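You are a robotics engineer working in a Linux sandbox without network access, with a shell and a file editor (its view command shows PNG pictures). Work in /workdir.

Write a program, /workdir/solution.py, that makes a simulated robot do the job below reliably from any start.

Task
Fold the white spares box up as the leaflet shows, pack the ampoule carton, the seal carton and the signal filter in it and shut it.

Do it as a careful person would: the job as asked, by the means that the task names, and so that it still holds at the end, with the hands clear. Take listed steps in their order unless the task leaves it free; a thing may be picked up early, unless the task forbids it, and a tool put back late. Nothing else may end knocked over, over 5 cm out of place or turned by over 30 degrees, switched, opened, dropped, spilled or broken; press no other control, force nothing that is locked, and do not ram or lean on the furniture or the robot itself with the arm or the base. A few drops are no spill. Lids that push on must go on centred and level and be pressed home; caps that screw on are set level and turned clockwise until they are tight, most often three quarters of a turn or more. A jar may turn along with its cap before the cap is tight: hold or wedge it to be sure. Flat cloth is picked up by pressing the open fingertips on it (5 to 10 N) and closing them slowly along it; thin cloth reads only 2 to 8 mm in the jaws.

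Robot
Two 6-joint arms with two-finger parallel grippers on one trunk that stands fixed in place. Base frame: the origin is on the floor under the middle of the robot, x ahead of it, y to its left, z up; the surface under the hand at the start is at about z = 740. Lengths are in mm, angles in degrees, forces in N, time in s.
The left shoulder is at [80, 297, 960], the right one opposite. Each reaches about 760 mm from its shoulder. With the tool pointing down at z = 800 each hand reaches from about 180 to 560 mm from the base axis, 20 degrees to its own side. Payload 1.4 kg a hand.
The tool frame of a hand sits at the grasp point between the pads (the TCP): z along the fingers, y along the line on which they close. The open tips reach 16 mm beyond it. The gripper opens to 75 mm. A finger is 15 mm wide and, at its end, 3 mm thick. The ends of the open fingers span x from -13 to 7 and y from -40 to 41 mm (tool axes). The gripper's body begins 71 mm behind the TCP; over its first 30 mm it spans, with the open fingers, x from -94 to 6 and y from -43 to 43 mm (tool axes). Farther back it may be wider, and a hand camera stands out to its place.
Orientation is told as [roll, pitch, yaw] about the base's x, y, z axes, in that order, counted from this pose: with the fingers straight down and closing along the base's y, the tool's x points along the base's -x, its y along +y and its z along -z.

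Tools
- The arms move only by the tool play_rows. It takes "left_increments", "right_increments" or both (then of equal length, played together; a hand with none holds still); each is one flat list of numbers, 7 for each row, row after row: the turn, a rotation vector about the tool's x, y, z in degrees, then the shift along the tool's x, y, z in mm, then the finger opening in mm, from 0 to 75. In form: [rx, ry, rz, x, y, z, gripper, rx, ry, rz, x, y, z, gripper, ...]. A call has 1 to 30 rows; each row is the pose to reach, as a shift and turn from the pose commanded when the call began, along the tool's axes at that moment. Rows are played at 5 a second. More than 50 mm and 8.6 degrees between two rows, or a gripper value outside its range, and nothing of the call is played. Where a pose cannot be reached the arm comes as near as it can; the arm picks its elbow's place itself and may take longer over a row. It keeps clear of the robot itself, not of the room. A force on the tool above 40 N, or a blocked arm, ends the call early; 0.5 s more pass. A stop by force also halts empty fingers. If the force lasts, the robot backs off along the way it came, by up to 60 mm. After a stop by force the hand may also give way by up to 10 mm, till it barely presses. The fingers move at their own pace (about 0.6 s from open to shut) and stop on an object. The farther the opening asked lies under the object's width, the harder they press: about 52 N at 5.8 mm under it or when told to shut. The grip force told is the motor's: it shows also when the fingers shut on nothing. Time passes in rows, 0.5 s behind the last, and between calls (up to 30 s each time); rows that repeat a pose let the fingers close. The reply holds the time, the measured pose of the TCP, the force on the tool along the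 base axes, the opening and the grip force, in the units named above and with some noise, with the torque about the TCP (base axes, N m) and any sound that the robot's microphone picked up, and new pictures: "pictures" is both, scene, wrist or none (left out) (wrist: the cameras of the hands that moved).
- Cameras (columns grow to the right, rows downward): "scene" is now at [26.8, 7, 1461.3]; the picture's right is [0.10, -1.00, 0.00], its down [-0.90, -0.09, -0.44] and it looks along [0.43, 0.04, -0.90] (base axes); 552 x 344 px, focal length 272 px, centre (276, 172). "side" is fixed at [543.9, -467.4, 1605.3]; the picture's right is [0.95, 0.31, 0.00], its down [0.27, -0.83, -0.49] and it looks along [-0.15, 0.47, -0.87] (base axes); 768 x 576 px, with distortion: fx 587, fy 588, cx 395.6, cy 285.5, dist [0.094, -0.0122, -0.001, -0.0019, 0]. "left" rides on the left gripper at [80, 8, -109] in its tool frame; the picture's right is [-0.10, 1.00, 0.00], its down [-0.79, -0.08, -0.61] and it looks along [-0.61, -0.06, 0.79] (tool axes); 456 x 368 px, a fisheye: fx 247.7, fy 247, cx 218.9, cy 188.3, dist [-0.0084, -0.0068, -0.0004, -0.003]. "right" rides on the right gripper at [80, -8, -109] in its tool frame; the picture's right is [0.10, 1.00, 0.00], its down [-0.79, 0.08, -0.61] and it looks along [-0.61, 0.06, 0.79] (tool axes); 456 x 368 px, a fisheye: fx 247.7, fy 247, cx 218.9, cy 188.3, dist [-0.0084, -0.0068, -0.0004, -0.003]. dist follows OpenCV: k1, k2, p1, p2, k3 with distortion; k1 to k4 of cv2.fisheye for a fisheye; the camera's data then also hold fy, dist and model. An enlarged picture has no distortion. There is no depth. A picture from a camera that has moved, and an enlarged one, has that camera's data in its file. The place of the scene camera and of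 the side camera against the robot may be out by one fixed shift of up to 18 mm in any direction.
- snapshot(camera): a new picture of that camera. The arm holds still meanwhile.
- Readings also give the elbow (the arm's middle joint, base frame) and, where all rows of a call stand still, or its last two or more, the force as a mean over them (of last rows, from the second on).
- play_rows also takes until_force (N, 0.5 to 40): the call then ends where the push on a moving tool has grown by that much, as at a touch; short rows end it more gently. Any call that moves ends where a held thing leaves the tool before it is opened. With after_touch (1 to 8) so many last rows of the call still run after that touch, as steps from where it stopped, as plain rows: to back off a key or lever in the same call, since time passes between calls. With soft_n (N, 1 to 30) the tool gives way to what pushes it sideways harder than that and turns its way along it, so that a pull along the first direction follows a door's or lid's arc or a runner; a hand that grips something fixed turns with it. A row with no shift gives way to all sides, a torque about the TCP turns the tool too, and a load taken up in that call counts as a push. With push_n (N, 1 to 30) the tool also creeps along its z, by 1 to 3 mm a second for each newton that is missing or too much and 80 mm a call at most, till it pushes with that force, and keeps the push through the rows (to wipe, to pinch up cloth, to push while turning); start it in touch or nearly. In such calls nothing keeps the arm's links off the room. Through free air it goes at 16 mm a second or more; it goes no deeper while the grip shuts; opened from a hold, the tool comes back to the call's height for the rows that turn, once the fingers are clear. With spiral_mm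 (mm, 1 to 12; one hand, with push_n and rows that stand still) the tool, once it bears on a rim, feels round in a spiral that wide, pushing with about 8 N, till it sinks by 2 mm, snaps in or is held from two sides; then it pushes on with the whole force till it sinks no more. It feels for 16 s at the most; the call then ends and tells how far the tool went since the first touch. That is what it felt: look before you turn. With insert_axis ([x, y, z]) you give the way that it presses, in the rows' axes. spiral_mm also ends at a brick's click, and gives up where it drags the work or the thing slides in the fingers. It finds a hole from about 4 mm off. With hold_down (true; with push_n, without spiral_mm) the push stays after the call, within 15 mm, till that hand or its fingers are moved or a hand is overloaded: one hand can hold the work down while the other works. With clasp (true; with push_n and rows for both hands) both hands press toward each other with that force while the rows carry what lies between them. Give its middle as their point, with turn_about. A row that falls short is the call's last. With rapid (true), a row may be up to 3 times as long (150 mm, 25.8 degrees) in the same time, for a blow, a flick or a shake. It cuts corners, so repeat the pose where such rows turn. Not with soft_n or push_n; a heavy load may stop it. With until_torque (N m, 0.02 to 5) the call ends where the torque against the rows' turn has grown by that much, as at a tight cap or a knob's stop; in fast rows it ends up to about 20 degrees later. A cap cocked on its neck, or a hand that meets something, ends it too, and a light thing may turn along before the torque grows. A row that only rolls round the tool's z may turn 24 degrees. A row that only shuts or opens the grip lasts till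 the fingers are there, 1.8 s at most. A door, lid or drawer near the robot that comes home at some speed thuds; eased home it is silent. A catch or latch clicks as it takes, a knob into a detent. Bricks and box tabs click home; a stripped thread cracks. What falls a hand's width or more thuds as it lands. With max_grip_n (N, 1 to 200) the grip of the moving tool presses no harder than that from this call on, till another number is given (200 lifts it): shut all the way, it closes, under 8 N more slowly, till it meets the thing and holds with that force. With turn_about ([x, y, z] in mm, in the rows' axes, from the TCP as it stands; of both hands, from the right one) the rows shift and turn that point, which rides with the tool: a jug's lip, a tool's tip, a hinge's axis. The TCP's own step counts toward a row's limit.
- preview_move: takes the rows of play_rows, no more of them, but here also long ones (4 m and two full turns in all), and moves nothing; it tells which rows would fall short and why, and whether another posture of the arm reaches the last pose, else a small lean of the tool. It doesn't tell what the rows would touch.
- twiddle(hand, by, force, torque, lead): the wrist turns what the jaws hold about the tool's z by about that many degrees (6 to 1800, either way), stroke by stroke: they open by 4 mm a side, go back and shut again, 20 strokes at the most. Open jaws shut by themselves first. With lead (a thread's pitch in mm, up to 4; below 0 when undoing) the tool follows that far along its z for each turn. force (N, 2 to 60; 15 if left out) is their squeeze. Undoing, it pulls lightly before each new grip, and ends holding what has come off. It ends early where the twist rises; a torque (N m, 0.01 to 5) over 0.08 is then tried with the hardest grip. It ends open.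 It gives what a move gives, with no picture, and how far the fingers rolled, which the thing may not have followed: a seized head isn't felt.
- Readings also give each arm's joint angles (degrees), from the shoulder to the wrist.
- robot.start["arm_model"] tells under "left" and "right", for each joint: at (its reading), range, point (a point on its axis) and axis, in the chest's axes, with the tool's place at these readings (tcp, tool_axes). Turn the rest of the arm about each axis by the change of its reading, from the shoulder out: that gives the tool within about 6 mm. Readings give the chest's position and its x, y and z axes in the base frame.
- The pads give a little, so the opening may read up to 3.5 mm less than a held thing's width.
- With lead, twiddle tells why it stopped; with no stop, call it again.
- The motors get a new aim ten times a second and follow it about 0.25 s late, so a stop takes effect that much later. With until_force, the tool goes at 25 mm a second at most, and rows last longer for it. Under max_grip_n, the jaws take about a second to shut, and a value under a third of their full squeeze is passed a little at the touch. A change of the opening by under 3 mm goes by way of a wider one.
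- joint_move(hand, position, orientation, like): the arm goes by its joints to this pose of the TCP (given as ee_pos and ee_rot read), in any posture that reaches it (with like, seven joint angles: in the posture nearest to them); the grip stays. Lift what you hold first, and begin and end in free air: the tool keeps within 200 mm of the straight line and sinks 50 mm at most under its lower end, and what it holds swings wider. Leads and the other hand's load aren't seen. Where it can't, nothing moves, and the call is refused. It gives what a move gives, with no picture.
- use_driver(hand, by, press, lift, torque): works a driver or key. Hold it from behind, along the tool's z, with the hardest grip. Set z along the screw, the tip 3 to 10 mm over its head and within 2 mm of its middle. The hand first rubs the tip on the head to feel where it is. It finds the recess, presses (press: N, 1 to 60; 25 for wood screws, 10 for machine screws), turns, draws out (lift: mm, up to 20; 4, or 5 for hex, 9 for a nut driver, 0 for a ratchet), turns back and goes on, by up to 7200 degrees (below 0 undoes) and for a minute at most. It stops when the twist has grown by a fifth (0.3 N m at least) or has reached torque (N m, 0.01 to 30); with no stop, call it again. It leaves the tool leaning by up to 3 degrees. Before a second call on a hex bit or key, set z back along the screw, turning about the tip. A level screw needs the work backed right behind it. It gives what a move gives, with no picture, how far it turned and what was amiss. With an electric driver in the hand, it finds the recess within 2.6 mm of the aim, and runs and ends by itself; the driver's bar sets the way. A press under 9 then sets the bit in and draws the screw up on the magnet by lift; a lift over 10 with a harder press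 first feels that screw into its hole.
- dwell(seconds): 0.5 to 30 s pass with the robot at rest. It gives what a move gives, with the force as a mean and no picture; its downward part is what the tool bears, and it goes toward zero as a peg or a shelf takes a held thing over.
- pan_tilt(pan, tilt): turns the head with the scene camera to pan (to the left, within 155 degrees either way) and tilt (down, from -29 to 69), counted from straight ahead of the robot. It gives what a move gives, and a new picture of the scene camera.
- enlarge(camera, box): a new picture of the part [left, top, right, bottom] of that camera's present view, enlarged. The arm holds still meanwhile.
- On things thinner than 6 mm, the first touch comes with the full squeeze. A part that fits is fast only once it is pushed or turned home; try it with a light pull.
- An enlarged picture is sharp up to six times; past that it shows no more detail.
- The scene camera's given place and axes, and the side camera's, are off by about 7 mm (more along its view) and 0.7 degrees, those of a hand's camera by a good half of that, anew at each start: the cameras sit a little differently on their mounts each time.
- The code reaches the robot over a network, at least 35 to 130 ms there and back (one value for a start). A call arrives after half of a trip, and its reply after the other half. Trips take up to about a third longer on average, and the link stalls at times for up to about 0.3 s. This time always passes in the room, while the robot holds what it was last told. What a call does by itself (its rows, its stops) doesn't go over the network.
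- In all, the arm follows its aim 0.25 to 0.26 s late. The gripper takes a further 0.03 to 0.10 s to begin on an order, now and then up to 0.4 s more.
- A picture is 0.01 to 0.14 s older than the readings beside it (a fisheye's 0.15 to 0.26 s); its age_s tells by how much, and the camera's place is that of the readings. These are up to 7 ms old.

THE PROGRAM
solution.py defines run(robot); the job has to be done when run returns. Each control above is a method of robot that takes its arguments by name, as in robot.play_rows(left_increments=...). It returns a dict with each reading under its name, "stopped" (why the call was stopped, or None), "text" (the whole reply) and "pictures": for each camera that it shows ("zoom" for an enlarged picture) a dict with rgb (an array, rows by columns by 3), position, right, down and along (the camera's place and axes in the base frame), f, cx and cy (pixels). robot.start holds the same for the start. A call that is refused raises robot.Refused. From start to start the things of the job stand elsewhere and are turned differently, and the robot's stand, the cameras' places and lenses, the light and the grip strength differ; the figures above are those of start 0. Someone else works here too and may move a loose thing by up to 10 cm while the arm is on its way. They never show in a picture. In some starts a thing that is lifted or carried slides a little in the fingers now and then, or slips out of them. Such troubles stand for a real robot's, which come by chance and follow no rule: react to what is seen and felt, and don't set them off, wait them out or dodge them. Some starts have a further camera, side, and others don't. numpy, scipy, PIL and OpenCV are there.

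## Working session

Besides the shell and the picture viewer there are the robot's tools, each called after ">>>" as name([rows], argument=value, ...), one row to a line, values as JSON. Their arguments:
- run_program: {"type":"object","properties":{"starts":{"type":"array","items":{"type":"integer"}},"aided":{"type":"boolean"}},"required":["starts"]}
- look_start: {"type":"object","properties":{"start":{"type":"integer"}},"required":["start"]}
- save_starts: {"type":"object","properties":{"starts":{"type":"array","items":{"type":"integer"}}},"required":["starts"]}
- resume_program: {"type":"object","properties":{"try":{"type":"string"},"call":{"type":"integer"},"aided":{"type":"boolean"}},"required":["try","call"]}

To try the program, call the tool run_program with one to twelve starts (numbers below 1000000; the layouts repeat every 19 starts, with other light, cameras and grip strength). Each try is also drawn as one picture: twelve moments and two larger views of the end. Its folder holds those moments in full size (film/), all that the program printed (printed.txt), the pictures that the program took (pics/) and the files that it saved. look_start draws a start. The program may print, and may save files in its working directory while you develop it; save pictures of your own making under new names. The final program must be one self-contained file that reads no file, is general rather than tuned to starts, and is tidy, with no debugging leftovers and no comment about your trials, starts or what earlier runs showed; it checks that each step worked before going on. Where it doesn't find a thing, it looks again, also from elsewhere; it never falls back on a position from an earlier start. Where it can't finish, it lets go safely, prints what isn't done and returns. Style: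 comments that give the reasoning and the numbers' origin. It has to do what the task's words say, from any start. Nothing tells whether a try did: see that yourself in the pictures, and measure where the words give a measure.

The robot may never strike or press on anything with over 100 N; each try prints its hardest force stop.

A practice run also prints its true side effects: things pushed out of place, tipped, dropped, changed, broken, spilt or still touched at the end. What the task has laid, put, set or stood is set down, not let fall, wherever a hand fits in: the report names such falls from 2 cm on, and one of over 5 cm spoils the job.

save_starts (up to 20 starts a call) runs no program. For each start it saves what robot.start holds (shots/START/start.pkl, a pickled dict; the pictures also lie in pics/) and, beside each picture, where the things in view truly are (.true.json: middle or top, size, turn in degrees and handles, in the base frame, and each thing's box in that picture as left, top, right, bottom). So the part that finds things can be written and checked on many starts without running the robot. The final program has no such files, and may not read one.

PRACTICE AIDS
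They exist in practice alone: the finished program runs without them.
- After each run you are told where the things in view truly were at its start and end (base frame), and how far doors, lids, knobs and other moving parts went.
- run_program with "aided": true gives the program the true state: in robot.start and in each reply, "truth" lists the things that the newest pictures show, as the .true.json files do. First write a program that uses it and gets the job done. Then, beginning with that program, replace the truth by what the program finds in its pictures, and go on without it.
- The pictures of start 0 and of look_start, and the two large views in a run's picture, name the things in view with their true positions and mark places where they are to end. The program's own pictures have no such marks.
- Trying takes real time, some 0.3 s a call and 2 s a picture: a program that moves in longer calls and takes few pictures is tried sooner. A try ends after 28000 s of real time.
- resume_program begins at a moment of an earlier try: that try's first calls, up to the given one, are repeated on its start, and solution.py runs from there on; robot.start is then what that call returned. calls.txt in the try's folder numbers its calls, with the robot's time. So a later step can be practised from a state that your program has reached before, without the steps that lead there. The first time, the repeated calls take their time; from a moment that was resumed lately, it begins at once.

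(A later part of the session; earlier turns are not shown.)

```bash
cd /workdir; cat src/fold.py src/steps.py
```

```text
# ---------------------------------------------------------------- folding a panel that lies on the table
def panel_length(name):
    _, at, way, outline = PANELS[name]
    return max(np.dot(np.subtract(corner, at), way) for corner in outline)


class Astride:
    """Poses of a hand that stands astride a crease: one fingertip on the parent panel, the other beyond the panel."""

    def __init__(self, box, name, along, turned):
        _, at, way, _ = PANELS[name]
        self.inward = -box.R @ [*way, 0]
        self.normal = box.R[:, 2]
        self.axis = np.cross(self.normal, self.inward)
        self.crease = box(*at, 0) + along * self.axis
        self.upright = tool_axes(-self.normal, turned * self.axis)
        self.inner = np.sign(self.upright[:, 1] @ self.inward)

    def pose(self, place, height, lean, gap, press=0, shove=0, share=0, outer=False, twist=0):
        """The inner fingertip's back (or the outer one's pad) at this distance inside the crease and this height.

        The hand leans inward, presses down and shoves inward; `share` of that goes through the outer fingertip.
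        """
        at = [0, self.inner * (-gap / 2 if outer else gap / 2 + 3), 16]
        R = rv(twist * self.normal) @ rv(lean * self.axis) @ self.upright
        pose = touching(self.crease + place * self.inward + height * self.normal, R, gap, at, shove * self.inward - press * UP)
        return pose.but(at=np.array([0, self.inner * (gap / 2 + 1.5) * (1 - 2 * share), 16]))

    def measured(self, arm, outer=False):
        d = arm.point([0, self.inner * (-arm.gap / 2 if outer else arm.gap / 2 + 3), 16]) - self.crease
        return d @ self.inward, d @ self.normal, np.degrees(np.arcsin(-arm.R[:, 2] @ self.inward))


def squeeze_gap(length, place, lean, angle):
    """The gap at which the outer finger holds a panel at this angle, the inner fingertip's back standing at `place`."""
    inner = place * cos(lean) - 3 * sin(lean) - 3
    if angle - lean < 90:       # the pad bears on the panel's edge
        return inner + length * cos(angle - lean) + 1.5 * sin(lean) + 1.5 * sin(angle - lean)
    return ((place - 3 * cos(lean)) * sin(angle) + 3 * sin(lean) * cos(angle) + 1.5 * cos(angle) + 1.5) / sin(angle - lean)


class Creaser(Mover):
    def land(self, arm, astride, place, lean, press, share=0):
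        """Set the open hand down, the inner fingertip at this place. Tells where it got to."""
        rig = self.rig
        rig.must(arm, astride.pose(place, 14, lean, 75), astride.pose(place, 9, lean, 75), speed=60)
        rig.settle(arm)
        rig.must(arm, astride.pose(place, CARD, lean, 75), astride.pose(place, CARD, lean, 75, 6, 0, share),
                 astride.pose(place, CARD, lean, 75, press, 0, share), speed=40)
        arm.trim = np.zeros(3)
        state(self, 'land %.1f' % place, arm, astride, self.name)  # DEV
        return astride.measured(arm)[0]

    def pinch(self, arm, astride, name, squeeze):
        """Land astride a low panel and close on its edge, by steps so that the jaws do not strike it."""
        length, now = panel_length(name), self.box.angle[name]
        # At -2.3 degrees the outer fingertip is on the table while the inner one is on the card.
        lean, share = (-2.5, 0.4) if now < 5 else (-1, 0)
        place = self.land(arm, astride, (66 if now < 3 else 70.5) - length * cos(now), lean, 25, share)
        # A step ends at most 4 mm past the edge; with more, the limit on the squeeze makes it waver and the edge slips.
        for gap in min(71.5, squeeze_gap(length, place, lean, now) + 2) - 3.2 * np.arange(6):
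            self.rig.play({arm: [astride.pose(place, CARD, lean + k, gap, 25, 3, 0.8 * share) for k in (0.1, 0, 0.1)]}, max_grip_n=squeeze)
            state(self, ' shut %.1f' % gap, arm, astride, name)  # DEV
            if arm.grip > 5:
                return place, lean
        if now < 30:        # a steeper panel gives way instead
            raise Trouble('the jaws found no edge')
        return place, lean

    def prise(self, arm, astride, name):
        """Raise a panel that lies flat or nearly so: pinch its edge against the parent panel and lean the hand over.

        The edge meets the pad too squarely to slide on it, so friction lifts it, and the fingers only keep hold of it.
        """
        length, now = panel_length(name), self.box.angle[name]
        place, first = self.pinch(arm, astride, name, 15)
        depth = length * sin(now - first) - place * sin(first)
        leans = np.linspace(first, 29, 23)
        gaps = np.array([squeeze_gap(length, place, lean, lean + np.degrees(np.arcsin((depth + place * sin(lean)) / length))) for lean in leans])
        # The jaws keep ahead of the edge, the less so the more the press itself, acting askew, closes them.
        gaps = np.minimum.accumulate(np.minimum(arm.gap + gaps - gaps[0] - np.interp(leans, [0, 12, 30], [2.8, 2.2, 1.0]), arm.goal.gap))
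        if not self.rig.play({arm: [astride.pose(place, CARD, lean, gap, 25 - lean / 12, 5) for lean, gap in zip(leans[1:], gaps[1:])]}):
            raise Trouble('the pinch was stopped')
        state(self, ' roll %.1f' % arm.goal.gap, arm, astride, name)  # DEV

    def coax(self, arm, astride, name):
        """Raise a panel that stands a little: pinch it and twist the hand to and fro about the inner fingertip.

        While the pad slides along the edge, friction no longer keeps the edge from climbing it.
        """
        length, now = panel_length(name), self.box.angle[name]
        place, lean = self.pinch(arm, astride, name, 12)
        upright = arm.gap - length * (cos(now) - cos(85))
        for _ in range(8):
            gap = max(upright - 3, arm.gap - (7 if arm.grip > 5 else 10))
            rows = [astride.pose(place, CARD, lean, arm.gap, 25, 3, twist=13 * t).but(gap=gap) for t in (0.5, 1, 0.5, 0, -0.5, -1, -0.5, 0)]
            if not self.rig.play({arm: rows}):
                raise Trouble('the pinch was stopped')
            state(self, ' twist %.1f' % gap, arm, astride, name)  # DEV
            if arm.gap < upright:
                break

    def let_go(self, arm, astride):
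        """Open by steps with the inner fingertip still down, so that the spring of the card cannot throw the blank."""
        place, _, lean = astride.measured(arm)
        opening = [astride.pose(place, CARD, lean, min(75, arm.gap + more), press) for more, press in ((8, 16), (20, 14), (35, 12), (75, 8))]
        self.rig.play({arm: opening + self.rig.line(opening[-1], astride.pose(place, CARD, 8, 75, 8), astride.pose(place, 12, 4, 75))},
                      max_grip_n=200)

    def fold_on(self, arm, astride, name, angle):
        """Fold a panel that is already raised farther, to this angle if it goes."""
        rig, length, now = self.rig, panel_length(name), self.box.angle[name]
        place = self.land(arm, astride, min(length + 8, 74 - length * cos(now) - 1.5 * sin(now)), 1, 22)
        poses = [arm.goal]
        for fold in np.arange(now, angle + 0.5):
            # From 120 degrees on the outer fingertip rides on the panel, at three quarters of its length.
            ridden = np.degrees(np.arctan2(0.75 * length * sin(fold), place - 3 + 0.75 * length * cos(fold)))
            lean = min(np.clip((fold - 80) * 0.65, 2, 33), ridden)
            gap = max(0, squeeze_gap(length, place, lean, fold) - 1.5)
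            pose = astride.pose(place, CARD, lean, gap, 24 - lean / 5, np.interp(fold, [now, now + 30, 140], [2, 5, 3]),
                                np.interp(fold, [70, 130, 170], [0, 0.35, 0.85]))
            if gap < poses[-1].gap - 3.2:
                poses.append(pose)
        rows = rig.line(*poses, pose.but(gap=poses[-1].gap), spin=30)
        if not rig.play({arm: rows + rows[-1:] * 3}, max_grip_n=30):
            raise Trouble('the fold was stopped')
        state(self, ' fold %.0f gap %.1f' % (angle, arm.goal.gap), arm, astride, name)  # DEV

    def crease_options(self, name):
        """Which hand, where along the crease, and which way round. The hand on that end of the box comes first."""
        alongs = {'side': (0, -35, 35, -55, 55), 'wing': (0, -15, 15), 'flap': (0,)}[name[:4]]
        arms = self.rig.arms[::self.box.flip][::-1 if name in SIDES else 1]
        return [(name, arm, along, turned) for arm in arms for along in alongs for turned in (1, -1)]

    @staticmethod
    def crease_poses(box, name, arm, along, turned):
        astride, length = Astride(box, name, along, turned), panel_length(name)
        yield arm, astride.pose(length + 5, CARD, 33, 5, 17, 3, 0.6)
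        yield arm, astride.pose(66 - length, CARD, -2.5, 75, 25, 3, 0.4)
        yield arm, astride.pose(66 - length, CARD, 29, 55, 22, 5)
        for twist in (-13, 13):
            yield arm, astride.pose(74 - length, CARD, -1, 65, 25, 3, twist=twist)
        yield arm, astride.pose(15, 55, 0, 75)

    def crease(self, name, rest):
        """Fold a flat panel over so far that it springs back to rest at this angle: it keeps 0.6 of what exceeds 15 degrees."""
        over, option, stalled = 15 + rest / 0.6, None, False
        self.name = name  # DEV
        for _ in range(14):
            if self.box.angle[name] > rest - 3:
                break
            # The pinches make the blank wander.
            if option is None or self.roomiest(partial(self.crease_poses, self.box), [option])[1] < -4 or self.fits(self.box) < -12:
                option = _, arm, along, turned = self.arrange(self.crease_poses, self.crease_options(name))
                log('crease', name, arm.name, along, turned, 'room %.0f' % self.roomiest(partial(self.crease_poses, self.box), [option])[1])  # DEV
                astride = Astride(self.box, name, along, turned)
                self.watch(self.rig.other(arm), astride.crease)
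                self.fly(arm, astride.pose(15, 55, 0, 75))
                self.look(arm)
            now, astride = self.box.angle[name], Astride(self.box, name, along, turned)
            try:
                if now < 13 or stalled:
                    self.prise(arm, astride, name)
                elif now < 36:
                    self.coax(arm, astride, name)
                else:
                    self.fold_on(arm, astride, name, over)
                self.let_go(arm, astride)
            except Trouble:
                log('trouble')  # DEV
                self.withdraw(arm)
                option = None
            self.look(arm, {name: (max(0, now - 6), 110)})
            stalled = not stalled and 13 <= now < 25 and self.box.angle[name] < now + 3
            if now >= 0.7 * rest:
                over = min(175, over + (rest - self.box.angle[name]) / 0.6)

    def creases(self, names, rest):
        for name in names:
            self.attempt(partial(self.crease, name, rest), lambda: self.box.angle[name] > rest - 3, {name: (0, 110)}, tries=3)


# ---------------------------------------------------------------- the leaflet's steps
def across(box, v, h, tilt, gap, finger=0, push=(0, 0), u=0):
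    """A hand that closes along v, its camera toward the robot and its wrist tilted toward the lid's end of the box.

    At (v, h) is the fingertip on the lid's side (finger=1) or that on the front's (-1); push is along v and upward.
    """
    R = tool_axes(box.R @ [0, -sin(tilt), -cos(tilt)], -box.flip * box.R[:, 0])
    return touching(box(box.flip * u, v, h), R, gap, [0, box.flip * finger * gap / 2, 16], box.R @ [0, *push])


def ear_pose(box, arm, name, angle, height, gap):
    """The hand on an ear, 33 mm out from its crease. At 90 degrees its camera is toward the robot."""
    su, sv = np.sign(PANELS[name][1])
    p = box.copy(**{name: angle}).point(name, su * 141, sv * 111)
    p[2] = TABLE + height
    pose = Pose(p, rv(UP * su * sv * (angle - 90)) @ tool_axes(-UP, -box.flip * box.R[:, 0]), gap)
    # Where the wrist's roll ends short of that, the jaws stay a little open and one finger pushes.
    roll = arm.joints(pose)[0][5]
    short = roll - np.clip(roll, arm.limits[5, 0] + 4, arm.limits[5, 1] - 4)
    return pose.but(R=rv(-short * arm.sense[5] * pose.R[:, 2]) @ pose.R, gap=max(gap, 10 + abs(short) if abs(short) > 4 else 0))


class Job(Creaser):
    @property
    def hands(self):
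        """The arm at the front wall's end of the box, and that at the lid's."""
        return self.rig.arms[::-self.box.flip]

    def prepare(self):
        self.survey()
        for arm in self.rig.arms:
            self.calibrate(arm)
        self.clear_table()

    def raise_sides(self):
        """First the side that is easier to reach: it is then the handle to move the box by.

        They must rest upright. On a side that leans out the ears stick up, and the inner wall cannot pass them.
        """
        poses = partial(self.crease_poses, self.box)
        self.creases(sorted(SIDES, key=lambda side: -self.roomiest(poses, self.crease_options(side))[1]), 90)

    # -- ears
    def fold_ear(self, arm, name, hold):
        """Take an ear between the pads and swing it to 160 degrees. Held there, it sets so that it rests at about 90."""
        rig, now = self.rig, self.box.angle[name]
        self.fly(arm, ear_pose(self.box, arm, name, now, 95, 55))
        self.look(arm, {name: (now - 24, now + 20)})
        now, upright = self.box.angle[name], self.box.copy(**{PANELS[name][0]: 88})     # the pads draw the side upright
        pose = partial(ear_pose, upright, arm, name)
        rig.must(arm, *[ear_pose(self.box, arm, name, now, height, 55 if now < 45 else 40) for height in (70, 44)])
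        rig.must(arm, *[pose(angle, 44, 0) for angle in np.linspace(now, 160, 23)], spin=42)
        hand(self, name, arm)  # DEV
        rig.call('dwell', seconds=hold)
        rig.must(arm, *[pose(angle, 44, 0) for angle in np.arange(152, 85, -8)], *[pose(88, height, 30) for height in (44, 44, 110)], spin=42)
        self.look(arm, {name: (-24, 120)})

    def fold_ears(self, end, least):
        """One hand holds the box down by its other end."""
        names = [end + ' ear-', end + ' ear+'][::self.box.flip]
        arm, holder = self.hands[::1 if end == 'front' else -1]

        def holding(box):
            if end == 'front':
                return across(box, 170, CARD, 15, 0, push=(0, -15))
            return across(box, *((-78, 51) if box.angle['front'] > 70 else (-155, CARD)), -25, 0, push=(0, -15))

        def action():
            self.arrange(lambda box: [(holder, holding(box))] + [(arm, ear_pose(box, arm, name, angle, height, 30))
                                                                 for name in names for angle, height in ((0, 95), (90, 44), (160, 44))], at_home=True)
            self.park(arm)
            self.press(holder, holding(self.box))
            for name in names:
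                if self.box.angle[name] < least:
                    self.fold_ear(arm, name, 3 if end == 'front' else 10)
            self.park(arm)
            self.release(holder)

        self.attempt(action, lambda: min(self.box.angle[name] for name in names) >= least, dict.fromkeys(names, (-24, 120)))

    def turn_ears_in(self):
        self.fold_ears('front', 74)
        self.fold_ears('back', 84)      # with less, the back wall rides on the ears' lower edges and jams

    # -- the double front wall
    @staticmethod
    def side_grip(box):
        return Pose(box(-103 * box.flip, -20, 36), tool_axes(-UP, box.R[:, 1]), 40)

    @staticmethod
    def rolling(box):
        """The way of one fingertip: up behind the front wall, over the inner wall and down with it.

        The other finger follows on the outside of the front wall and keeps it up. The pushes are what a crease takes.
        """
        arc = [(-81.5 - 80 * cos(t), 80 * sin(t), tilt, gap, (push * sin(t), push * cos(t)))
               for t, tilt, gap, push in ((14, -35, 0, 0), (30, -35, 0, 3), (45, -35, 0, 3), (60, -40, 0, 3), (75, -50, 55, 3))]
        over = [(-81, 86, -55, 55, (5, 0)), (-62, 80, -52, 48, (6, -3)), (-48, 65, -40, 43, (6, -6)), (-44, 45, -22, 39.5, (3, -8)),
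                (-48, 28, -8, 35, (1, -7)), (-54, 15, 10, 30, (0, -4))]
        return [across(box, v, h, tilt, gap, 1 + 3 / max(gap, 3), push, -20) for v, h, tilt, gap, push in arc + over]

    def latch(self, arm):
        """The two tabs stand on the base, short of their slots. Rolling the pinched wall lifts them over and sinks them."""
        rig, box, heard = self.rig, self.box, self.rig.clicks

        def pinch(tilt, width, gap, press=2):
            pose = across(box, -83 + width / 2, 30, tilt, gap, u=-20)
            return touching(pose.p + pose.R @ TIP, pose.R, gap, [0, 0, -2], -press * UP)

        for _ in range(3):
            rig.must(arm, pinch(10, 20, 0), pinch(10, 20, 0), spin=15, max_grip_n=25)
            rig.must(arm, pinch(2, 14, 0), pinch(-4, 10, 0), pinch(-4, 10, 0), spin=15)
            hand(self, 'lift', arm)  # DEV
            if arm.gap < 6:     # less than two walls
                raise Trouble('the inner wall got away')
            rig.must(arm, pinch(0, 10, 0), pinch(0, 10, 0), spin=15, max_grip_n=200)
            for _ in range(2):
                if arm.gap > 9.6:       # wider than two walls with the ears between: take a new bite
                    rig.must(arm, *[pinch(tilt, 10, arm.gap + 4) for tilt in (0, 5)], *[pinch(tilt, 10, 0) for tilt in (5, 5, 5, -2, -2)], spin=15)
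            hand(self, 'full', arm)  # DEV
            for tilt in (5, 10, 14, 17, 20):
                rig.must(arm, pinch(tilt, 10, 0, 12), spin=15)
                if rig.clicks >= heard + 2:
                    break
            hand(self, 'sunk %d' % tilt, arm)  # DEV
            rig.must(arm, *[pinch(0, 10, 22)] * 3, spin=15)
            if rig.clicks >= heard + 2:
                break
        rig.must(arm, across(box, -76, 80, 0, 22, u=-20))

    def roll_front(self):
        rig, (arm, helper), heard = self.rig, self.hands, self.rig.clicks

        def holding(box):
            return across(box, 30, CARD, 30, 0, push=(0, -20), u=-20)

        def action():
            self.arrange(lambda box: [(helper, self.side_grip(box)), (helper, holding(box)), (arm, across(box, -215, 10, -35, 0, u=-20))]
                         + [(arm, pose) for pose in self.rolling(box)[5::5]], at_home=True)
            self.park(helper)
            self.fly(arm, across(self.box, -215, 40, -35, 0, u=-20))
            self.look(arm, loose)
            # The other hand lifts the box by a side, so that a fingertip gets under the wall.
            box, grip = self.box, self.side_grip(self.box)
            rig.must(arm, across(box, -215, 10, -35, 0, u=-20))
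            self.fly(helper, grip.raised(50))
            rig.must(helper, grip, grip.but(gap=0))
            rig.must(helper, grip.but(gap=0).raised(40))
            hand(self, 'lifted', helper)  # DEV
            rig.must(arm, across(box, -160, 8, -35, 0, u=-20))
            rig.must(helper, grip.but(gap=0).raised(3), grip.raised(3), grip.raised(70))
            self.press(helper, holding(box))
            self.look(arm, loose or {'front': (0, 20)})
            *path, down, last = self.rolling(self.box)
            loose.update(front=(30, 100))
            self.box = self.box.copy(front=50, top=30, inner=45)        # about as it springs back unless it latches
            for part in (path[:6], path[6:8], path[8:]):  # DEV
                rig.must(arm, *part, speed=60); hand(self, 'roll', arm, down.at / down.gap * arm.gap * [0, 1, 0] + TIP)  # DEV
            path = []  # DEV
            rig.must(arm, *path, down, down, speed=60)
            for more in (6, 12):        # the ears may have to be wedged aside
                hand(self, 'rolled', arm, down.at)  # DEV
                if arm.point(down.at)[2] < TABLE + 34:
                    break
                rig.must(arm, *[down.but(push=down.push - more * UP)] * 3)
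            self.release(helper)
            self.watch(helper, self.box(0, -30, 0))
            rig.must(arm, last, speed=60)
            hand(self, 'last', arm, last.at)  # DEV
            self.latch(arm)
            if rig.clicks == heard:
                raise Trouble('the tabs did not click home')
            self.box = self.box.copy(front=90, top=82, inner=98)
            self.look(arm, loose)

        loose = {}
        self.attempt(action, lambda: rig.clicks > heard and self.box.angle['front'] > 84, loose)
        self.box = self.box.copy(top=82, inner=98)

    # -- the lid
    def crease_lid(self):
        """Wings and flap can only be creased while the lid lies on the table. The far wing first: it is near the leaflet."""
        self.creases(['wing+', 'wing-'][::self.box.flip], 92)
        self.creases(['flap'], 58)

    @staticmethod
    def flap_grip(box, back, gap, pull=0):
        """The hand on the flap with the back wall at this angle. The flap unbends by about a third of that."""
        bent = box.copy(back=back, flap=box.angle['flap'] - back / 3)
        pose = across(box, 0, 0, 90 - back - bent.angle['flap'], gap)
        return Pose(bent.point('flap', 0, 312.7), pose.R, gap, pull * unit(bent.point('lid', 0, 282.7) - box(0, 81.5, 0)), np.zeros(3))

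    @staticmethod
    def pushing_up(box):
        """A fingertip goes in under the lid and pushes the back wall up, with what its crease (0.3 N m) and friction take."""
        path = []
        for angle in (12, 20, 30, 45, 60, 75, 90):
            force, drag = min(angle / 60, 1) * 300 * sin(angle) / 33, 0.5 * (angle < 90)
            push = force * (-sin(angle) - drag * cos(angle)), force * (cos(angle) - drag * sin(angle))
            path.append(across(box, 84 + 33 * cos(angle) / sin(angle), 28 + angle / 18, 58, 0, push=push))
        return path

    def raise_back(self):
        rig, (holder, arm) = self.rig, self.hands

        def holding(box):
            return across(box, 10, CARD, -25, 0, push=(0, -20))

        def action():
            self.arrange(lambda box: [(holder, holding(box)), (arm, across(box, 310, 26, 55, 0)), (arm, self.pushing_up(box)[-1]),
                                      (arm, self.flap_grip(box.copy(flap=58), 55, 0, 8))], at_home=True)
            self.park(holder)
            self.fly(arm, across(self.box, 340, 90, 40, 30))
            self.look(arm)
            box = self.box
            self.press(holder, holding(box))
            if box.angle['back'] < 12:      # lift the lid by its flap till the crease keeps it off the table
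                grip = self.flap_grip(box, box.angle['back'], 30)
                rig.must(arm, grip.but(p=grip.p - 45 * grip.R[:, 2]), grip, grip.but(gap=0))
                rig.must(arm, *[self.flap_grip(box, back, 0, 8) for back in (15, 25, 40, 55, 55, 55)], spin=30)
                hand(self, 'swing', arm)  # DEV
                rig.must(arm, self.flap_grip(box, 40, 0, 3), self.flap_grip(box, 25, 0))
                rig.must(arm, arm.goal.but(gap=40), arm.goal.but(gap=40, p=arm.goal.p - 50 * arm.goal.R[:, 2]))
                hand(self, 'off', arm)  # DEV
            rig.must(arm, across(box, 330, 110, 40, 0), across(box, 310, 26, 55, 0), speed=160)
            path = self.pushing_up(box)
            rig.must(arm, *path, speed=50)
            hand(self, 'up', arm)  # DEV
            rig.call('dwell', seconds=10)
            rig.must(arm, *[pose.but(push=pose.push / 3) for pose in path[-2:2:-1]], across(box, 290, 40, 58, 0), speed=70)
            self.release(holder)
            self.box = box.copy(back=45, lid=15)
            self.look(holder, {'back': (0, 80), 'lid': (-4, 40)})

        self.fold_ears('back', 82)
        self.attempt(action, lambda: self.box.angle['back'] > 33, {'back': (0, 80), 'lid': (-4, 40)})

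    # -- packing
    def place_for(self, box, name):
        """The cartons lie in a row on their own side of the box and the filter beside them, with room for the fingers."""
        u, v = {'ampoule carton': (-40, -26), 'seal carton': (51, -26), 'signal filter': (0, 36)}[name]
        return Item(name, box(box.flip * u, 2 + box.flip * v, CARD + ITEM_HEIGHT / 2), box.yaw)

    def places_inside(self, name):
        """An item's own place, or the nearest free ones if something has got there."""
        own, taken = self.place_for(self.box, name), self.others(name)
        places = [Item(name, own.p + self.box.R @ [du, dv, 0], own.yaw + turn) for du, dv in grid((110, 10), (84, 6)) for turn in (0, 90)]
        places = [place for place in places if (abs(self.box.local(place.outline(18))[:, :2] - [0, 2]) < [88, 72]).all()
                  and all(apart(place.outline(14), thing) > 1 for thing in taken)]
        if not places:
            raise Trouble('there is no room left for the %s' % name)
        return sorted(places, key=lambda place: np.linalg.norm(place.p - own.p) + place.yaw - own.yaw)

    def pack(self):
        arms = {name: self.rig.arms[int(name != 'signal filter')] for name in ITEMS}
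        arranged = []

        def poses(box, *turns):
            return [(arms[name], self.grip_of(self.place_for(box, name), turned).raised(60)) for name, turned in zip(ITEMS, turns)]

        self.attempt(lambda: arranged.append(self.arrange(poses, list(product((1, -1), repeat=3)))), lambda: arranged)
        for _ in range(2):      # the second round finds them all in their places, unless one has been shifted
            for name in ITEMS:
                self.locate(name)
                self.bring(name, partial(self.places_inside, name), self.packed)

    # -- shutting
    def shut(self):
        rig, (arm, clamp) = self.rig, self.hands

        def behind(box, v, tilt, push, h=30):
            """The lower fingertip on the back wall; the upper one bends the lid over as the hand stands up."""
            return across(box, v, h, tilt, 60, 1, (-push, -min(push / 3, 4)))

        def before(box, v, push=0):
            return across(box, v, 35, -65, 0, push=(push, 0))

        def tucking(box, v, h, push=(0, 0)):
            """The upper fingertip on the flap; the lower one meets the front wall when the flap is in far enough."""
            return across(box, v, h, -66, 42, 1, push)

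        def on_lid(box, h, push=0):
            return across(box, -60, h, -35, 0, push=(0, -push))

        def action():
            self.arrange(lambda box: [(clamp, behind(box, 280, 60, 0)), (clamp, behind(box, 83, 33, 15)), (arm, before(box, -140)),
                                      (arm, tucking(box, -66, 56, (15, -4))), (arm, on_lid(box, 51, 10))], at_home=True)
            self.park(clamp)
            self.fly(arm, before(self.box, -150))
            self.look(arm)
            box = self.box
            self.fly(clamp, behind(box, max(box.local(box.edges())[:, 1].max() + 60, 150), 60, 0))
            rig.together({clamp: behind(box, min(200, box.local(clamp.goal.p)[1]), 60, 0), arm: before(box, -84)}, 100)
            for v, tilt, push in ((130, 60, 2), (100, 60, 5), (83, 60, 12), (83, 40, 12), (83, 40, 2)):
                rig.together({clamp: behind(box, v, tilt, push), arm: before(box, -83, push)}, 50)
            hand(self, 'clamped', clamp)  # DEV
            rig.must(arm, before(box, -140))
            self.box = box.copy(back=90, lid=66)
            self.look(arm, {'lid': (46, 90)})
            box = self.box
            tip, hinge = box.local(box.point('flap', 0, 322)), box.local(box.point('flap', 0, 283))
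            rig.must(arm, tucking(box, -135, hinge[2] + 10), tucking(box, tip[1] - 3, hinge[2] + 6), speed=80)
            rig.settle(arm)
            for tilt, push, *finger in ((40, 2, -87, 89), (40, 6, -76, 80, (6, -1)), (40, 15, -66, 76, (15, 0)), (36, 15, -66, 65, (15, -3)),
                                        (33, 15, -66, 56, (15, -4)), (33, 3, -70, 58, (3, 0))):
                rig.together({clamp: behind(box, 83, tilt, push, 28), arm: tucking(box, *finger)}, 30)
                hand(self, 'tuck', arm, [0, box.flip * 21, 16])  # DEV
            rig.must(arm, tucking(box, -100, 62), tucking(box, -100, 120), on_lid(box, 100))
            rig.must(arm, on_lid(box, 70, 2), on_lid(box, 60, 3), on_lid(box, 53, 3), on_lid(box, 53, 3), speed=40)
            hand(self, 'pressed', arm)  # DEV
            drawn = clamp.goal.but(p=clamp.goal.p - 25 * clamp.goal.R[:, 2])
            rig.must(clamp, drawn.raised(0), drawn.raised(80))
            rig.must(arm, on_lid(box, 56), on_lid(box, 90), speed=30)
            rig.must(arm, before(box, -150).raised(60))
            self.watch(clamp, box(0, 0, 0))
            rig.call('dwell', seconds=5)
            self.box = box.copy(back=89, lid=91, flap=88)
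            self.look(arm, lid_loose)

        lid_loose = {'back': (34, 90), 'lid': (8, 96)}
        self.attempt(action, lambda: self.box.angle['back'] > 84 and self.box.angle['back'] + self.box.angle['lid'] > 177, lid_loose)


def run(robot):
    job = Job(robot)
    steps = [('finding things', job.prepare), ('the sides', job.raise_sides), ('the ears', job.turn_ears_in), ('the front wall', job.roll_front),
             ('the wings and the flap', job.crease_lid), ('the back wall', job.raise_back), ('packing', job.pack), ('shutting', job.shut)]
    for k, (_, step) in enumerate(steps):
        try:
            step()
        except Trouble as trouble:
            print('Not done: %s (%s).' % (', '.join(what for what, _ in steps[k:]), trouble))
            break
    with suppress(Trouble):
        job.stand_clear()
```

```bash
cd /workdir; cat src/arm.py src/job.py
```

```text
# ---------------------------------------------------------------- the arms
JOINTS = [0, 1, 3, 4, 5, 6]                         # the third of the seven readings is no joint
STIFFNESS = np.array([80.0, 80, 80, 12, 10, 10])    # N m/rad, from pressing on the table: command against reading
FLEX = np.array([0.03, 0.03, 0.05, 0.45, 0.5, 0.45])  # degrees per N m that a joint bends without its motor reading it
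TIP = np.array([0.0, 0.0, 16.0])                    # the fingers' end, in the tool frame
# What is unknown of an arm, and by how much: joint zeros, further flex under its own weight, shift and turn of its
# foot, shift and turn of its camera.
UNKNOWN = np.array([1, 1.5, 1, 4, 4, 4] + [0.01, 0.05, 0.1, 0.3, 0.4, 0.01] + [25, 25, 10, 0.5, 1.2, 1] + [4] * 3 + [0.5] * 3)
WORK = np.array([370.0, 0.0, TABLE])                # the foot's turn is counted about the middle of the work


@dataclass
class Pose:
    """Where a hand truly is to be, and the force that it is to exert there at the tool point `at`."""
    p: np.ndarray
    R: np.ndarray
    gap: float
    push: np.ndarray = field(default_factory=lambda: np.zeros(3))
    at: np.ndarray = field(default_factory=lambda: TIP)

    def but(self, **changes):
        return replace(self, **changes)

    def raised(self, height):
        return replace(self, p=self.p + height * UP, push=np.zeros(3))

    def toward(self, other, t):
        """Part of the way to another pose. The fingers go at once: they take small steps badly."""
        return Pose(self.p + t * (other.p - self.p), rv(t * to_rv(other.R @ self.R.T)) @ self.R, other.gap,
                    self.push + t * (other.push - self.push), self.at + t * (other.at - self.at))


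def touching(point, R, gap, at=TIP, push=(0, 0, 0)):
    """The pose that has the tool point `at` on this point."""
    at = np.array(at, float)
    return Pose(point - R @ at, R, gap, np.array(push, float), at)


def finger_points(gap, side):
    """Corners of one finger in the tool frame: 3 mm thick at its end, widening toward the gripper's body."""
    return np.array([(x, side * (gap / 2 + y), z) for x, y, z in [
        (6, 0, 16), (6, 3.5, 16), (-7, 0, 16), (-7, 3.5, 16), (6, 0, -70), (6, 24, -70), (-94, 0, -60), (-94, 22, -70)]])


def block(xs, ys, zs):
    return np.array([(x, y, z) for x in xs for y in ys for z in zs], float)


BODY = block((6, -94), (-63, 63), (-71, -160))      # as wide as the robot's own guard takes it to be
JAWS = block((6, -70), (-57, 57), (-20, -71))       # likewise
LENS = block((65, 95), (-23, 23), (-94, -124))
HAND = np.r_[BODY, JAWS, LENS]
PLATFORM = block((-200, 165), (-400, 400), (840,))      # the top of the robot's platform, from where its guard stops a hand


class Arm:
    """One arm: its kinematics, its errors as the hand camera shows them, its readings and its aim."""

    def __init__(self, name, start):
        model, chest = start['arm_model'][name], np.array(start['chest position'])
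        self.name, self.side = name, 1 if name == 'left' else -1
        self.q0, self.limits = np.array(model['at'])[JOINTS], np.array(model['range'])[JOINTS]
        self.points = np.array(model['point'])[JOINTS] + chest
        self.axes = np.array([unit(model['axis'][j]) for j in JOINTS])
        self.p0, self.R0 = model['tcp'] + chest, Rot.from_matrix(np.array(model['tool_axes']).T).as_matrix()
        self.skew = [np.cross(np.eye(3), axis) for axis in self.axes]
        # The arm lies in an upright plane; there its links are complex numbers (outward + i upward), the hand pointing down.
        centre = self.points[5] + self.axes[5] * ((self.points[4] - self.points[5]) @ self.axes[5])
        plane = np.cross(self.axes[1], UP) + 1j * UP
        self.wrist, self.shoulder = (centre - self.p0) @ self.R0, (self.points[1] - self.points[0]) @ plane
        self.links = np.diff(np.r_[self.points[1:4], [centre]] @ plane) * [1, 1, -1j / np.exp(1j * np.angle(self.R0[:, 2] @ plane))]
        self.sense = np.sign([self.axes[0] @ UP, 1, 1, 1, self.axes[4] @ plane.real, self.axes[5] @ self.R0[:, 2]])
        self.zero = np.zeros(6)
        self.zero = self.q0 - self.solve(self.p0, self.R0)[0]
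        self.error = np.zeros(len(UNKNOWN))
        self.read(start)
        self.sent = self.told                       # the commanded pose, in the robot's own reckoning
        self.goal, self.trim, self.in_step = Pose(self.p, self.R, 75), np.zeros(3), False
        view = View(start['pictures'][name])
        self.mount = (view.p - self.told[0]) @ self.told[1], self.told[1].T @ view.R

    def chain(self, q):
        """The tool's place and axes, and each joint's point and axis, at these joint angles."""
        R, t, points, axes = np.eye(3), np.zeros(3), [], []
        for K, axis, point, d in zip(self.skew, self.axes, self.points, np.radians(q - self.q0)):
            points.append(R @ point + t)
            axes.append(R @ axis)
            Q = np.eye(3) + np.sin(d) * K + (1 - np.cos(d)) * K @ K
            t, R = t + R @ (point - Q @ point), R @ Q
        return R @ self.p0 + t, R @ self.R0, np.array(points), np.array(axes)

    def solve(self, p, R):
        """Joint angles for a pose, and by how much (mm) the wrist is within the reach of upper arm and forearm."""
        upper, fore, last = self.links
        wrist = p + R @ self.wrist - self.points[0]
        bearing = np.arctan2(wrist[1], wrist[0])
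        out, across = np.array([np.cos(bearing), np.sin(bearing), 0]), np.array([-np.sin(bearing), np.cos(bearing), 0])
        pitch = np.arctan2(-R[:, 2] @ out, -R[2, 2])
        span = wrist @ out + 1j * wrist[2] - self.shoulder - last * np.exp(-1j * pitch)
        inner = np.arccos(np.clip((abs(span) ** 2 - abs(upper) ** 2 - abs(fore) ** 2) / (2 * abs(upper * fore)), -1, 1))
        elbow = inner + np.angle(fore / upper)
        shoulder = np.angle((upper + fore * np.exp(-1j * elbow)) / span)
        hinge = np.sin(pitch) * UP - np.cos(pitch) * out
        q = [bearing, shoulder, elbow, pitch - shoulder - elbow, np.arcsin(R[:, 2] @ across), np.arctan2(-hinge @ R[:, 1], hinge @ R[:, 0])]
        return self.sense * np.degrees(q) + self.zero, abs(upper) + abs(fore) - abs(span)

    def torques(self, q, force, at):
        """What a force on the tool point `at` does to the joints, and what the arm's own weight does (N m)."""
        p, R, points, axes = self.chain(q)
        masses = [(1, (points[1] + points[2]) / 2, 15), (2, (points[2] + points[3]) / 2, 12), (3, points[4], 6),
                  (5, p + R @ [-30, 0, -100], 9)]   # last joint that bears it, place, weight in N: rough guesses do
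        weight = sum(-cross(axes, place - points)[:, 2] * newtons * (np.arange(6) <= last) for last, place, newtons in masses)
        return cross(axes, p + R @ at - points) @ force / 1000, weight / 1000

    def truly(self, q, load, weight, error):
        """The tool's true pose at these readings."""
        p, R, _, _ = self.chain(q + error[:6] + error[6:12] * weight + FLEX * (weight + load))
        turn = rv(error[15:18])
        return WORK + turn @ (p - WORK) + error[12:15], turn @ R

    def camera(self, p, R, error):
        return p + R @ (self.mount[0] + error[18:21]), R @ rv(error[21:24]) @ self.mount[1]

    def joints(self, pose):
        """The joint command that brings about a pose and its push, and the reach that is left."""
        turn = rv(self.error[15:18])
        p = WORK + turn.T @ (pose.p - WORK - self.error[12:15])
        q, spare = self.solve(p, turn.T @ pose.R)
        load, weight = self.torques(q, -pose.push, pose.at)
        return q - self.error[:6] - self.error[6:12] * weight - FLEX * (weight + load) - np.degrees(load / STIFFNESS), spare

    def command(self, pose):
        """The pose to ask for, in the robot's own reckoning."""
        q = np.clip(self.joints(pose.but(p=pose.p + self.trim))[0], *(self.limits + [2, -2]).T)
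        return Pose(*self.chain(q)[:2], pose.gap)

    def eased(self, pose):
        """High up or far out the hand cannot point straight down. This leans it outward, as far as it must."""
        axis = unit(np.cross(pose.p - self.points[0], UP))
        for lean in range(0, 40, 4):
            leaning = pose.but(R=rv(lean * axis) @ pose.R)
            q, spare = self.joints(leaning)
            if q[3] < self.limits[3, 1] - 6 and spare > 5:
                return leaning
        return pose

    def read(self, reply):
        key = self.name + '_'
        self.told = np.array(reply[key + 'ee_pos']), Rot.from_euler('xyz', reply[key + 'ee_rot'], degrees=True).as_matrix() @ DOWN
        self.q = self.solve(*self.told)[0]
        self.force, self.gap, self.grip = np.array(reply[key + 'contact_force']), reply[key + 'finger_gap'], reply[key + 'grasp_force']
        self.load, self.weight = self.torques(self.q, self.force, np.zeros(3))
        self.load += self.chain(self.q)[3] @ reply[key + 'ft_torque']
        self.p, self.R = self.truly(self.q, self.load, self.weight, self.error)

    def point(self, at):
        return self.p + np.asarray(at, float) @ self.R.T

    def calibrate(self, sightings):
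        """Fit the arm's errors to where its camera truly was: (joints, weight, place, axes, information) each."""
        # The model is good to about half a millimetre and 0.15 degrees, however good a picture is.
        floor = np.diag([0.5] * 3 + [0.15] * 3) ** 2
        scales = [np.linalg.cholesky(np.linalg.inv(np.linalg.inv(s[4] + 1e-3 * np.eye(6)) / 4 + floor)).T for s in sightings]

        def misses(error):
            out = [error / UNKNOWN]
            for (q, weight, p, R, _), scale in zip(sightings, scales):
                p1, R1 = self.camera(*self.truly(q, 0, weight, error), error)
                out.append(scale @ np.r_[p - p1, to_rv(R @ R1.T)])
            return np.concatenate(out)

        result = least_squares(misses, self.error, loss='soft_l1', f_scale=2, x_scale=UNKNOWN, ftol=1e-3)
        self.error = result.x
        self.p, self.R = self.truly(self.q, self.load, self.weight, self.error)
        self.goal = Pose(self.p, self.R, self.goal.gap)
        return np.sqrt(np.mean(result.fun[len(UNKNOWN):].reshape(-1, 6) ** 2, 1))

    def park(self):
        """Beside the table's near corner, out of the scene camera's view of it."""
        return Pose(np.array([250.0, 520 * self.side, 930]), DOWN, self.goal.gap)


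class Rig:
    """The robot, moved by true poses."""

    def __init__(self, robot):
        self.robot, self.clicks = robot, 0
        self.arms = [Arm(name, robot.start) for name in ('left', 'right')]

    def call(self, control, **arguments):
        try:
            reply = getattr(self.robot, control)(**arguments)
        except self.robot.Refused as refusal:
            raise Trouble('%s was refused: %s' % (control, refusal))
        self.clicks += sum(line.count('click') for line in reply['text'].splitlines() if line.startswith('heard'))
        if 'clock' in reply:
            for arm in self.arms:
                arm.read(reply)
        return reply

    def other(self, arm):
        return self.arms[arm is self.arms[0]]

    def play(self, paths, **options):
        """Play a row for each pose, of one arm or of both together. Tells whether the rows ran to their end."""
        count = max(map(len, paths.values()))
        ahead = {arm: [arm.command(pose) for pose in path + path[-1:] * (count - len(path))] for arm, path in paths.items()}
        for arm, path in paths.items():
            arm.goal = path[-1]
        slips = 0
        while all(ahead.values()):
            ahead = self.in_rows(ahead)
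            arguments, played = {}, 30
            for arm, rows in ahead.items():
                p, R = arm.sent
                arguments[arm.name + '_increments'] = [float(x) for row in rows[:30] for x in (*to_rv(R.T @ row.R), *(row.p - p) @ R, row.gap)]
                arm.sent = rows[:30][-1].p, rows[:30][-1].R
            reply = self.call('play_rows', **arguments, **options)
            if reply['stopped'] or 'out of reach' in reply['text']:
                short = max(np.linalg.norm(arm.sent[0] - arm.told[0]) for arm in paths)
                for arm in paths:
                    arm.sent, arm.in_step = arm.told, False
                # Card that only brushes both pads counts as held, and its going stops the call. The rest is then played on.
                slip = re.search(r'row (\d+).*left the tool', reply['text'])
                if slip and slips < 4:
                    played, slips = int(slip[1]) - 1, slips + 1
                elif reply['stopped'] or short > 12:
                    for arm in paths:
                        arm.goal = Pose(arm.p, arm.R, arm.goal.gap)
                    return False
            ahead = {arm: rows[played:] for arm, rows in ahead.items()}
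        return True

    @staticmethod
    def in_rows(commands):
        """The same commands with more between them where need be: a row may be 50 mm and 8.6 degrees long."""
        rows = {arm: [] for arm in commands}
        for step in zip(*commands.values()):
            starts = [rows[arm][-1] if rows[arm] else Pose(*arm.sent, 0) for arm in commands]
            parts = 1 + int(max(max(np.linalg.norm(b.p - a.p) / 49, np.linalg.norm(to_rv(b.R @ a.R.T)) / 8.5) for a, b in zip(starts, step)))
            for arm, a, b in zip(commands, starts, step):
                rows[arm] += [a.toward(b, (k + 1) / parts) for k in range(parts)]
        return rows

    @staticmethod
    def line(start, *poses, speed=120, spin=40):
        """Rows, five a second, that go through these poses at this speed (mm/s) and spin (degrees/s)."""
        rows = []
        for a, b in zip((start,) + poses, poses):
            count = int(max(np.linalg.norm(b.p - a.p) / speed, np.linalg.norm(to_rv(b.R @ a.R.T)) / spin) * 5 - 1e-6) + 1
            rows += [a.toward(b, (k + 1) / count) for k in range(count)]
        return rows

    def go(self, arm, *poses, speed=120, spin=40, **options):
        return self.play({arm: self.line(arm.goal, *poses, speed=speed, spin=spin)}, **options)

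    def must(self, arm, *poses, **options):
        if not self.go(arm, *poses, **options):
            raise Trouble('the %s hand was stopped on its way' % arm.name)

    def together(self, goals, speed, spin=15):
        """Both hands, each to its pose, so that they arrive at the same time."""
        count = max(len(self.line(arm.goal, pose, speed=speed, spin=spin)) for arm, pose in goals.items())
        if not self.play({arm: [arm.goal.toward(pose, (k + 1) / count) for k in range(count)] for arm, pose in goals.items()}):
            raise Trouble('the hands were stopped on their way')

    def settle(self, arm):
        """Friction leaves the hand a millimetre or three short; aim that much farther from now on."""
        arm.trim = arm.trim + np.clip(arm.goal.p - arm.p, -4, 4)

    def travel(self, arm, pose, height):
        """Up to a clear height, across, and down to a pose in free air."""
        arm.trim = np.zeros(3)
        start, end = [arm.eased(end.raised(max(0, height - end.p[2]))) for end in (arm.goal, pose)]
        rows = self.line(arm.goal, start, speed=200)
        if not arm.in_step:     # after a stop the commanded pose is unknown, and only a joint move sets it anew
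            self.play({arm: rows})
            log('  resync', arm.name, arm.sent[0] - arm.told[0])  # DEV
            arm.sent, rows = arm.told, []
            with suppress(Trouble):
                self.call('joint_move', hand=arm.name, position=arm.told[0].tolist(), like=np.insert(arm.q, 2, 0).tolist(),
                          orientation=Rot.from_matrix(arm.told[1] @ DOWN).as_euler('xyz', degrees=True).tolist())
                arm.in_step = True
        # The hand turns as its joints would, so that the wrist never has to pass its stop.
        (q0, _), (q1, _) = arm.joints(start), arm.joints(end)
        ways = [arm.eased(start.toward(end, t).but(R=arm.truly(q0 + t * (q1 - q0), 0, 0, arm.error)[1])) for t in (0.25, 0.5, 0.75)]
        rows += self.line(start, *ways, end, speed=230, spin=42) + self.line(end, pose, speed=200)
        if not self.play({arm: rows}):
            raise Trouble('the %s hand was stopped on its way' % arm.name)

    def cover(self, view, arm, margin):
        """Mark what an arm hides in a view."""
        for side in (-1, 1):
            view.hide(arm.point(finger_points(arm.gap, side)), margin)
        view.hide(arm.point(block((6, -30, -94), (-46, 46), (-71, -100))), margin)
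        if np.linalg.norm(view.p - arm.point(arm.mount[0])) > 30:
            view.hide(arm.point(np.r_[LENS, block((0, -75), (-30, 30), (-100, -200))]), margin)
            points = arm.chain(arm.q)[2]
            for a, b in zip(points[1:4], points[2:5]):
                view.hide(np.r_[a + block(*[(-50, 50)] * 3), b + block(*[(-50, 50)] * 3)], margin)

    def hand_view(self, arm, doubt, margin=5):
        """A picture of a hand's camera, placed by the calibrated arm."""
        view = View(self.call('snapshot', camera=arm.name)['pictures'][arm.name], doubt)
        view.p, view.R = arm.camera(arm.p, arm.R, arm.error)
        return self.covered(view, margin)

    def covered(self, view, margin):
        if view.fisheye is None:
            view.hide(PLATFORM, 4)
        for arm in self.arms:
            self.cover(view, arm, margin)
        return view

    def rest(self):
        self.call('dwell', seconds=0.5)     # a fisheye's picture is up to a quarter of a second old


# ---------------------------------------------------------------- seeing where things are
# Wrist roll (toward the other arm), lean to the side, lean ahead, height: wide turns make each joint's zero show.
SURVEY_POSES = [(0, 0, 0, 170), (-35, -22, 12, 110), (-70, 15, -15, 90), (-105, -20, 0, 130), (-135, 18, 15, 80),
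                (-90, 25, 18, 60), (-60, -28, -12, 60), (-20, 26, -10, 110), (20, -25, 0, 70), (55, 20, 14, 90),
                (70, -15, -15, 120), (10, 0, 18, 50)]


class Sight:
    """What the robot knows of the box and what is around it, and how it looks."""

    def __init__(self, robot):
        self.rig = Rig(robot)
        self.box = self.around = self.scene = None
        self.scene_error = np.zeros(3), np.eye(3)
        self.items = {}

    # -- room for the hands
    def room(self, arm, pose):
        """By how much (mm) a pose is within the arm's reach and clear of the platform and the leaflet."""
        q, spare = arm.joints(pose)
        slack = np.minimum(q - arm.limits[:, 0], arm.limits[:, 1] - q).min()
        p, R = arm.chain(q)[:2]
        points = p + HAND @ R.T
        platform = np.maximum(points[:, 0] - PLATFORM[-1, 0], points[:, 2] - PLATFORM[-1, 2]).min()
        foot = np.linalg.norm(points[:, :2] - arm.points[0, :2], axis=1).min() - 70
        tips = np.array([[0, side * (pose.gap / 2 + 3), 16] for side in (-1, 1)])
        leaflet = self.around.off_leaflet(pose.p + np.r_[HAND, tips] @ pose.R.T)
        table = self.around.on_table(pose.p + pose.R @ pose.at) if pose.push[2] < 0 else np.inf
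        return min(spare - 10, 3 * slack, platform, foot, leaflet, table)     # a degree of a joint is worth about 3 mm

    def top_between(self, a, b, but=None):
        """The height that a fingertip must keep between two places. Beyond 65 mm aside only the hand's body can strike."""
        if self.box is None:
            return TABLE + 50
        points = np.vstack([self.box.edges()] + [item.outline() for name, item in self.items.items() if name != but])
        way, offset = (b - a)[:2], (points - a)[:, :2]
        aside = np.linalg.norm(offset - np.clip(offset @ way / (way @ way + 1), 0, 1)[:, None] * way, axis=1)
        return max(TABLE, (points[:, 2] - np.interp(aside, [65, 75, 130, 140], [0, 55, 55, 300])).max())

    def fly(self, arm, pose):
        """An empty hand, over everything, to a pose in free air."""
        self.rig.travel(arm, pose, max(self.top_between(arm.goal.p, pose.p) + 50, TABLE + 100))

    def park(self, *arms):
        for arm in arms or self.rig.arms:
            if not arm.in_step or np.linalg.norm(arm.goal.p - arm.park().p) > 1:
                self.fly(arm, arm.park())

    def watch(self, arm, point):
        """Stand a hand aside, with its camera looking at a point where the other hand is to work."""
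        R = tool_axes([0.25, -arm.side, -0.6], UP)
        poses = [Pose(np.array([x, point[1] + arm.side * aside, TABLE + 170]), R, 75) for aside in (340, 300) for x in (300, 340)]
        pose = next((pose for pose in poses if self.room(arm, pose) > 5), arm.park())
        if np.linalg.norm(pose.p - arm.goal.p) > 30:
            self.fly(arm, pose)

    # -- the first look round
    def scene_view(self, point=None, width=0):
        """A picture of the scene camera, or one enlarged to this width (mm) around a point."""
        if point is None:
            view = View(self.rig.call('snapshot', camera='scene')['pictures']['scene'], (2, 0.15))
        else:
            middle, half = self.scene.project(point), np.array([0.5, 0.33]) * width * self.scene.f / np.linalg.norm(point - self.scene.p)
            size = self.scene.rgb.shape[1::-1]
            corners = np.r_[middle - half, middle + half].clip(0, size * 2).astype(int).tolist()
            view = View(self.rig.call('enlarge', camera='scene', box=corners)['pictures']['zoom'], (2, 0.15))
        view.p, view.R = view.p + self.scene_error[0], self.scene_error[1] @ view.R
        return self.rig.covered(view, 3)

    def survey(self):
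        """Find the blank, the table and the leaflet. The blank, whose size is known, sets the scene camera right."""
        self.park()
        for pan, tilt in ((0, 62), (0, 55), (12, 60), (-12, 60)):
            self.rig.call('pan_tilt', pan=pan, tilt=tilt)
            self.scene = view = self.scene_view()
            p, R, view.doubt = view.p, view.R, (12, 0.7)
            box = find_blank(view)
            if box is not None:
                with suppress(Trouble):
                    self.around, self.box = Surroundings(view, box), box
                    self.scene_error = view.p - p, view.R @ R.T
                    log('survey', box.o, box.yaw, 'leaflet', self.around.foot, 'edge', self.around.table[:, 0, 0].min(), T())  # DEV
                    return
        raise Trouble('the blank and the leaflet were not found')

    def sighting(self, arm, roll, aside, ahead, height, spread):
        """Where the hand's camera truly is in one pose, by a picture of the flat blank. None if that cannot be told."""
        outline = self.box.edges()[EDGE_BEYOND < 0][::3]
        R = rv([arm.side * aside, ahead, 0]) @ rv([0, 0, arm.side * roll]) @ DOWN
        choices = [Pose(np.array([x, arm.side * y, TABLE + height]), R, 0) for x in (270, 310, 350, 390) for y in range(-120, 301, 60)]

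        def in_view(pose):
            p, axes = arm.camera(pose.p, pose.R, arm.error)
            d = (outline - p) @ axes
            return np.sum((abs(d[:, 0]) < 0.9 * d[:, 2]) & (abs(d[:, 1] + 0.15 * d[:, 2]) < 0.6 * d[:, 2]))

        pose = next((pose for pose in sorted(choices, key=in_view, reverse=True) if self.room(arm, pose) > 15), None)
        if pose is None:
            return None
        self.rig.travel(arm, pose, TABLE + 60)
        self.rig.rest()
        view = self.rig.hand_view(arm, (25, 4), margin=10)
        with suppress(ValueError):      # no edge in view
            aim(view, self.box, spread)
            information, _ = fit([view], self.box, reaches=(20, 14, 10, 6, 4, 3, 2, 2))
            shown, due = support(view, self.box, reach=0.5)
            if due > 80 and shown > 0.85 * due:
                return arm.q, arm.weight, view.p, view.R, information

    def calibrate(self, arm):
        """Learn an arm's errors. That holds only if the blank lay still meanwhile."""
        for _ in range(3):
            sightings, arm.error = [], np.zeros(len(UNKNOWN))
            for pose in SURVEY_POSES:
                sighting = self.sighting(arm, *pose, spread=6 if len(sightings) > 3 else 13)
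                if sighting is not None:
                    sightings.append(sighting)
                    misses = arm.calibrate(sightings)
            log('cal', arm.name, len(sightings), misses, 't%.0f' % Count.clock, T())  # DEV
            self.park(arm)
            before = self.box
            self.search({})
            if self.box.distance(before) < 6 and len(sightings) >= 7:
                return
        raise Trouble('the %s arm could not be calibrated' % arm.name)

    # -- keeping track of the box
    def match(self, views, loose):
        """Fit the box to these views. `loose` tells the range of each crease whose angle is not known."""
        box = shift(views, self.box, loose, 14, 4)
        # Back wall and lid are searched together: the wall alone shows too few edges.
        for names in [list(loose)] if 'back' in loose else [[name] for name in loose]:
            def score(angles):
                trial = box.copy(**dict(zip(names, angles)))
                return sum(np.dot(support(view, trial, moving_with(names), 2.5), [1, -0.5]) for view in views)

            box.angle.update(zip(names, max(product(*[np.arange(loose[name][0], loose[name][1] + 1, 2.0 * len(names)) for name in names]), key=score)))
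        folds = {name: 2 for name in NAMES[1:] if abs(box.angle[name]) > 3} | dict.fromkeys(loose, 6)
        _, error = fit(views, box, place=(4, 1.5), tilt=(0.8, 0.2), folds=folds, reaches=(7, 5, 3, 2, 2))
        seen(box, views, error)  # DEV
        counts = [np.sum([support(view, box, only, 1) for view in views], 0) for only in (None, ~moving_with(loose))]
        if not any(due > 50 and shown > 0.5 * due for shown, due in counts):
            raise Trouble('the box is not where it was thought to be')
        self.box = box

    def look(self, arm, loose={}):
        """Bring the box's place and creases up to date, for the sake of one hand."""
        rig = self.rig
        rig.rest()
        # What error this arm has left is put on the box, so that it cancels when the hand reaches for it.
        self.match([rig.hand_view(arm, (0.3, 0.1)), rig.hand_view(rig.other(arm), (3, 0.5)), self.scene_view(self.box(0, 50, 30), 620)], loose)

    def search(self, loose):
        """Find the box anew, with the arms out of the way. Someone may have moved it by 10 cm."""
        view = self.scene_view()
        for _ in range(3):
            self.box = shift([view], self.box, loose, 120, 24)
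            with suppress(Trouble):
                close = self.scene_view(self.box(0, 50, 30), 700)
                close.doubt = (0, 0)
                return self.match([close], loose)
        raise Trouble('the box was not found')

    # -- finding the items
    def spot(self, arm, name):
        """An item as a hand's camera sees it, or None."""
        self.rig.rest()
        return self.note(find_item(self.rig.hand_view(arm, (0, 0)), name, self.around))

    def note(self, item):
        if item is not None:
            self.items[item.name] = item
            noted(item)  # DEV
        return item

    def locate(self, name):
        """Find an item: where it was, where the scene picture has its colour, then with each hand from several places."""
        self.park()
        known = [self.items.pop(name).p] if name in self.items else []
        for p in known + item_guesses(self.scene_view(), name, self.around):
            if self.note(find_item(self.scene_view(p, 260), name, self.around)):
                return self.items[name]
        for places in ([(250, 520)], [(230, 430), (350, 360), (230, 230), (350, 180), (230, 40)]):
            for arm in self.rig.arms:
                for x, y in places:
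                    p = np.array([x, arm.side * y, TABLE + 190.0])
                    self.fly(arm, arm.eased(Pose(p, DOWN, 75).raised(max(0, self.top_between(p, p) + 50 - p[2]))))
                    if self.spot(arm, name):
                        return self.items[name]
                self.park(arm)
        raise Trouble('the %s was not found' % name)
```

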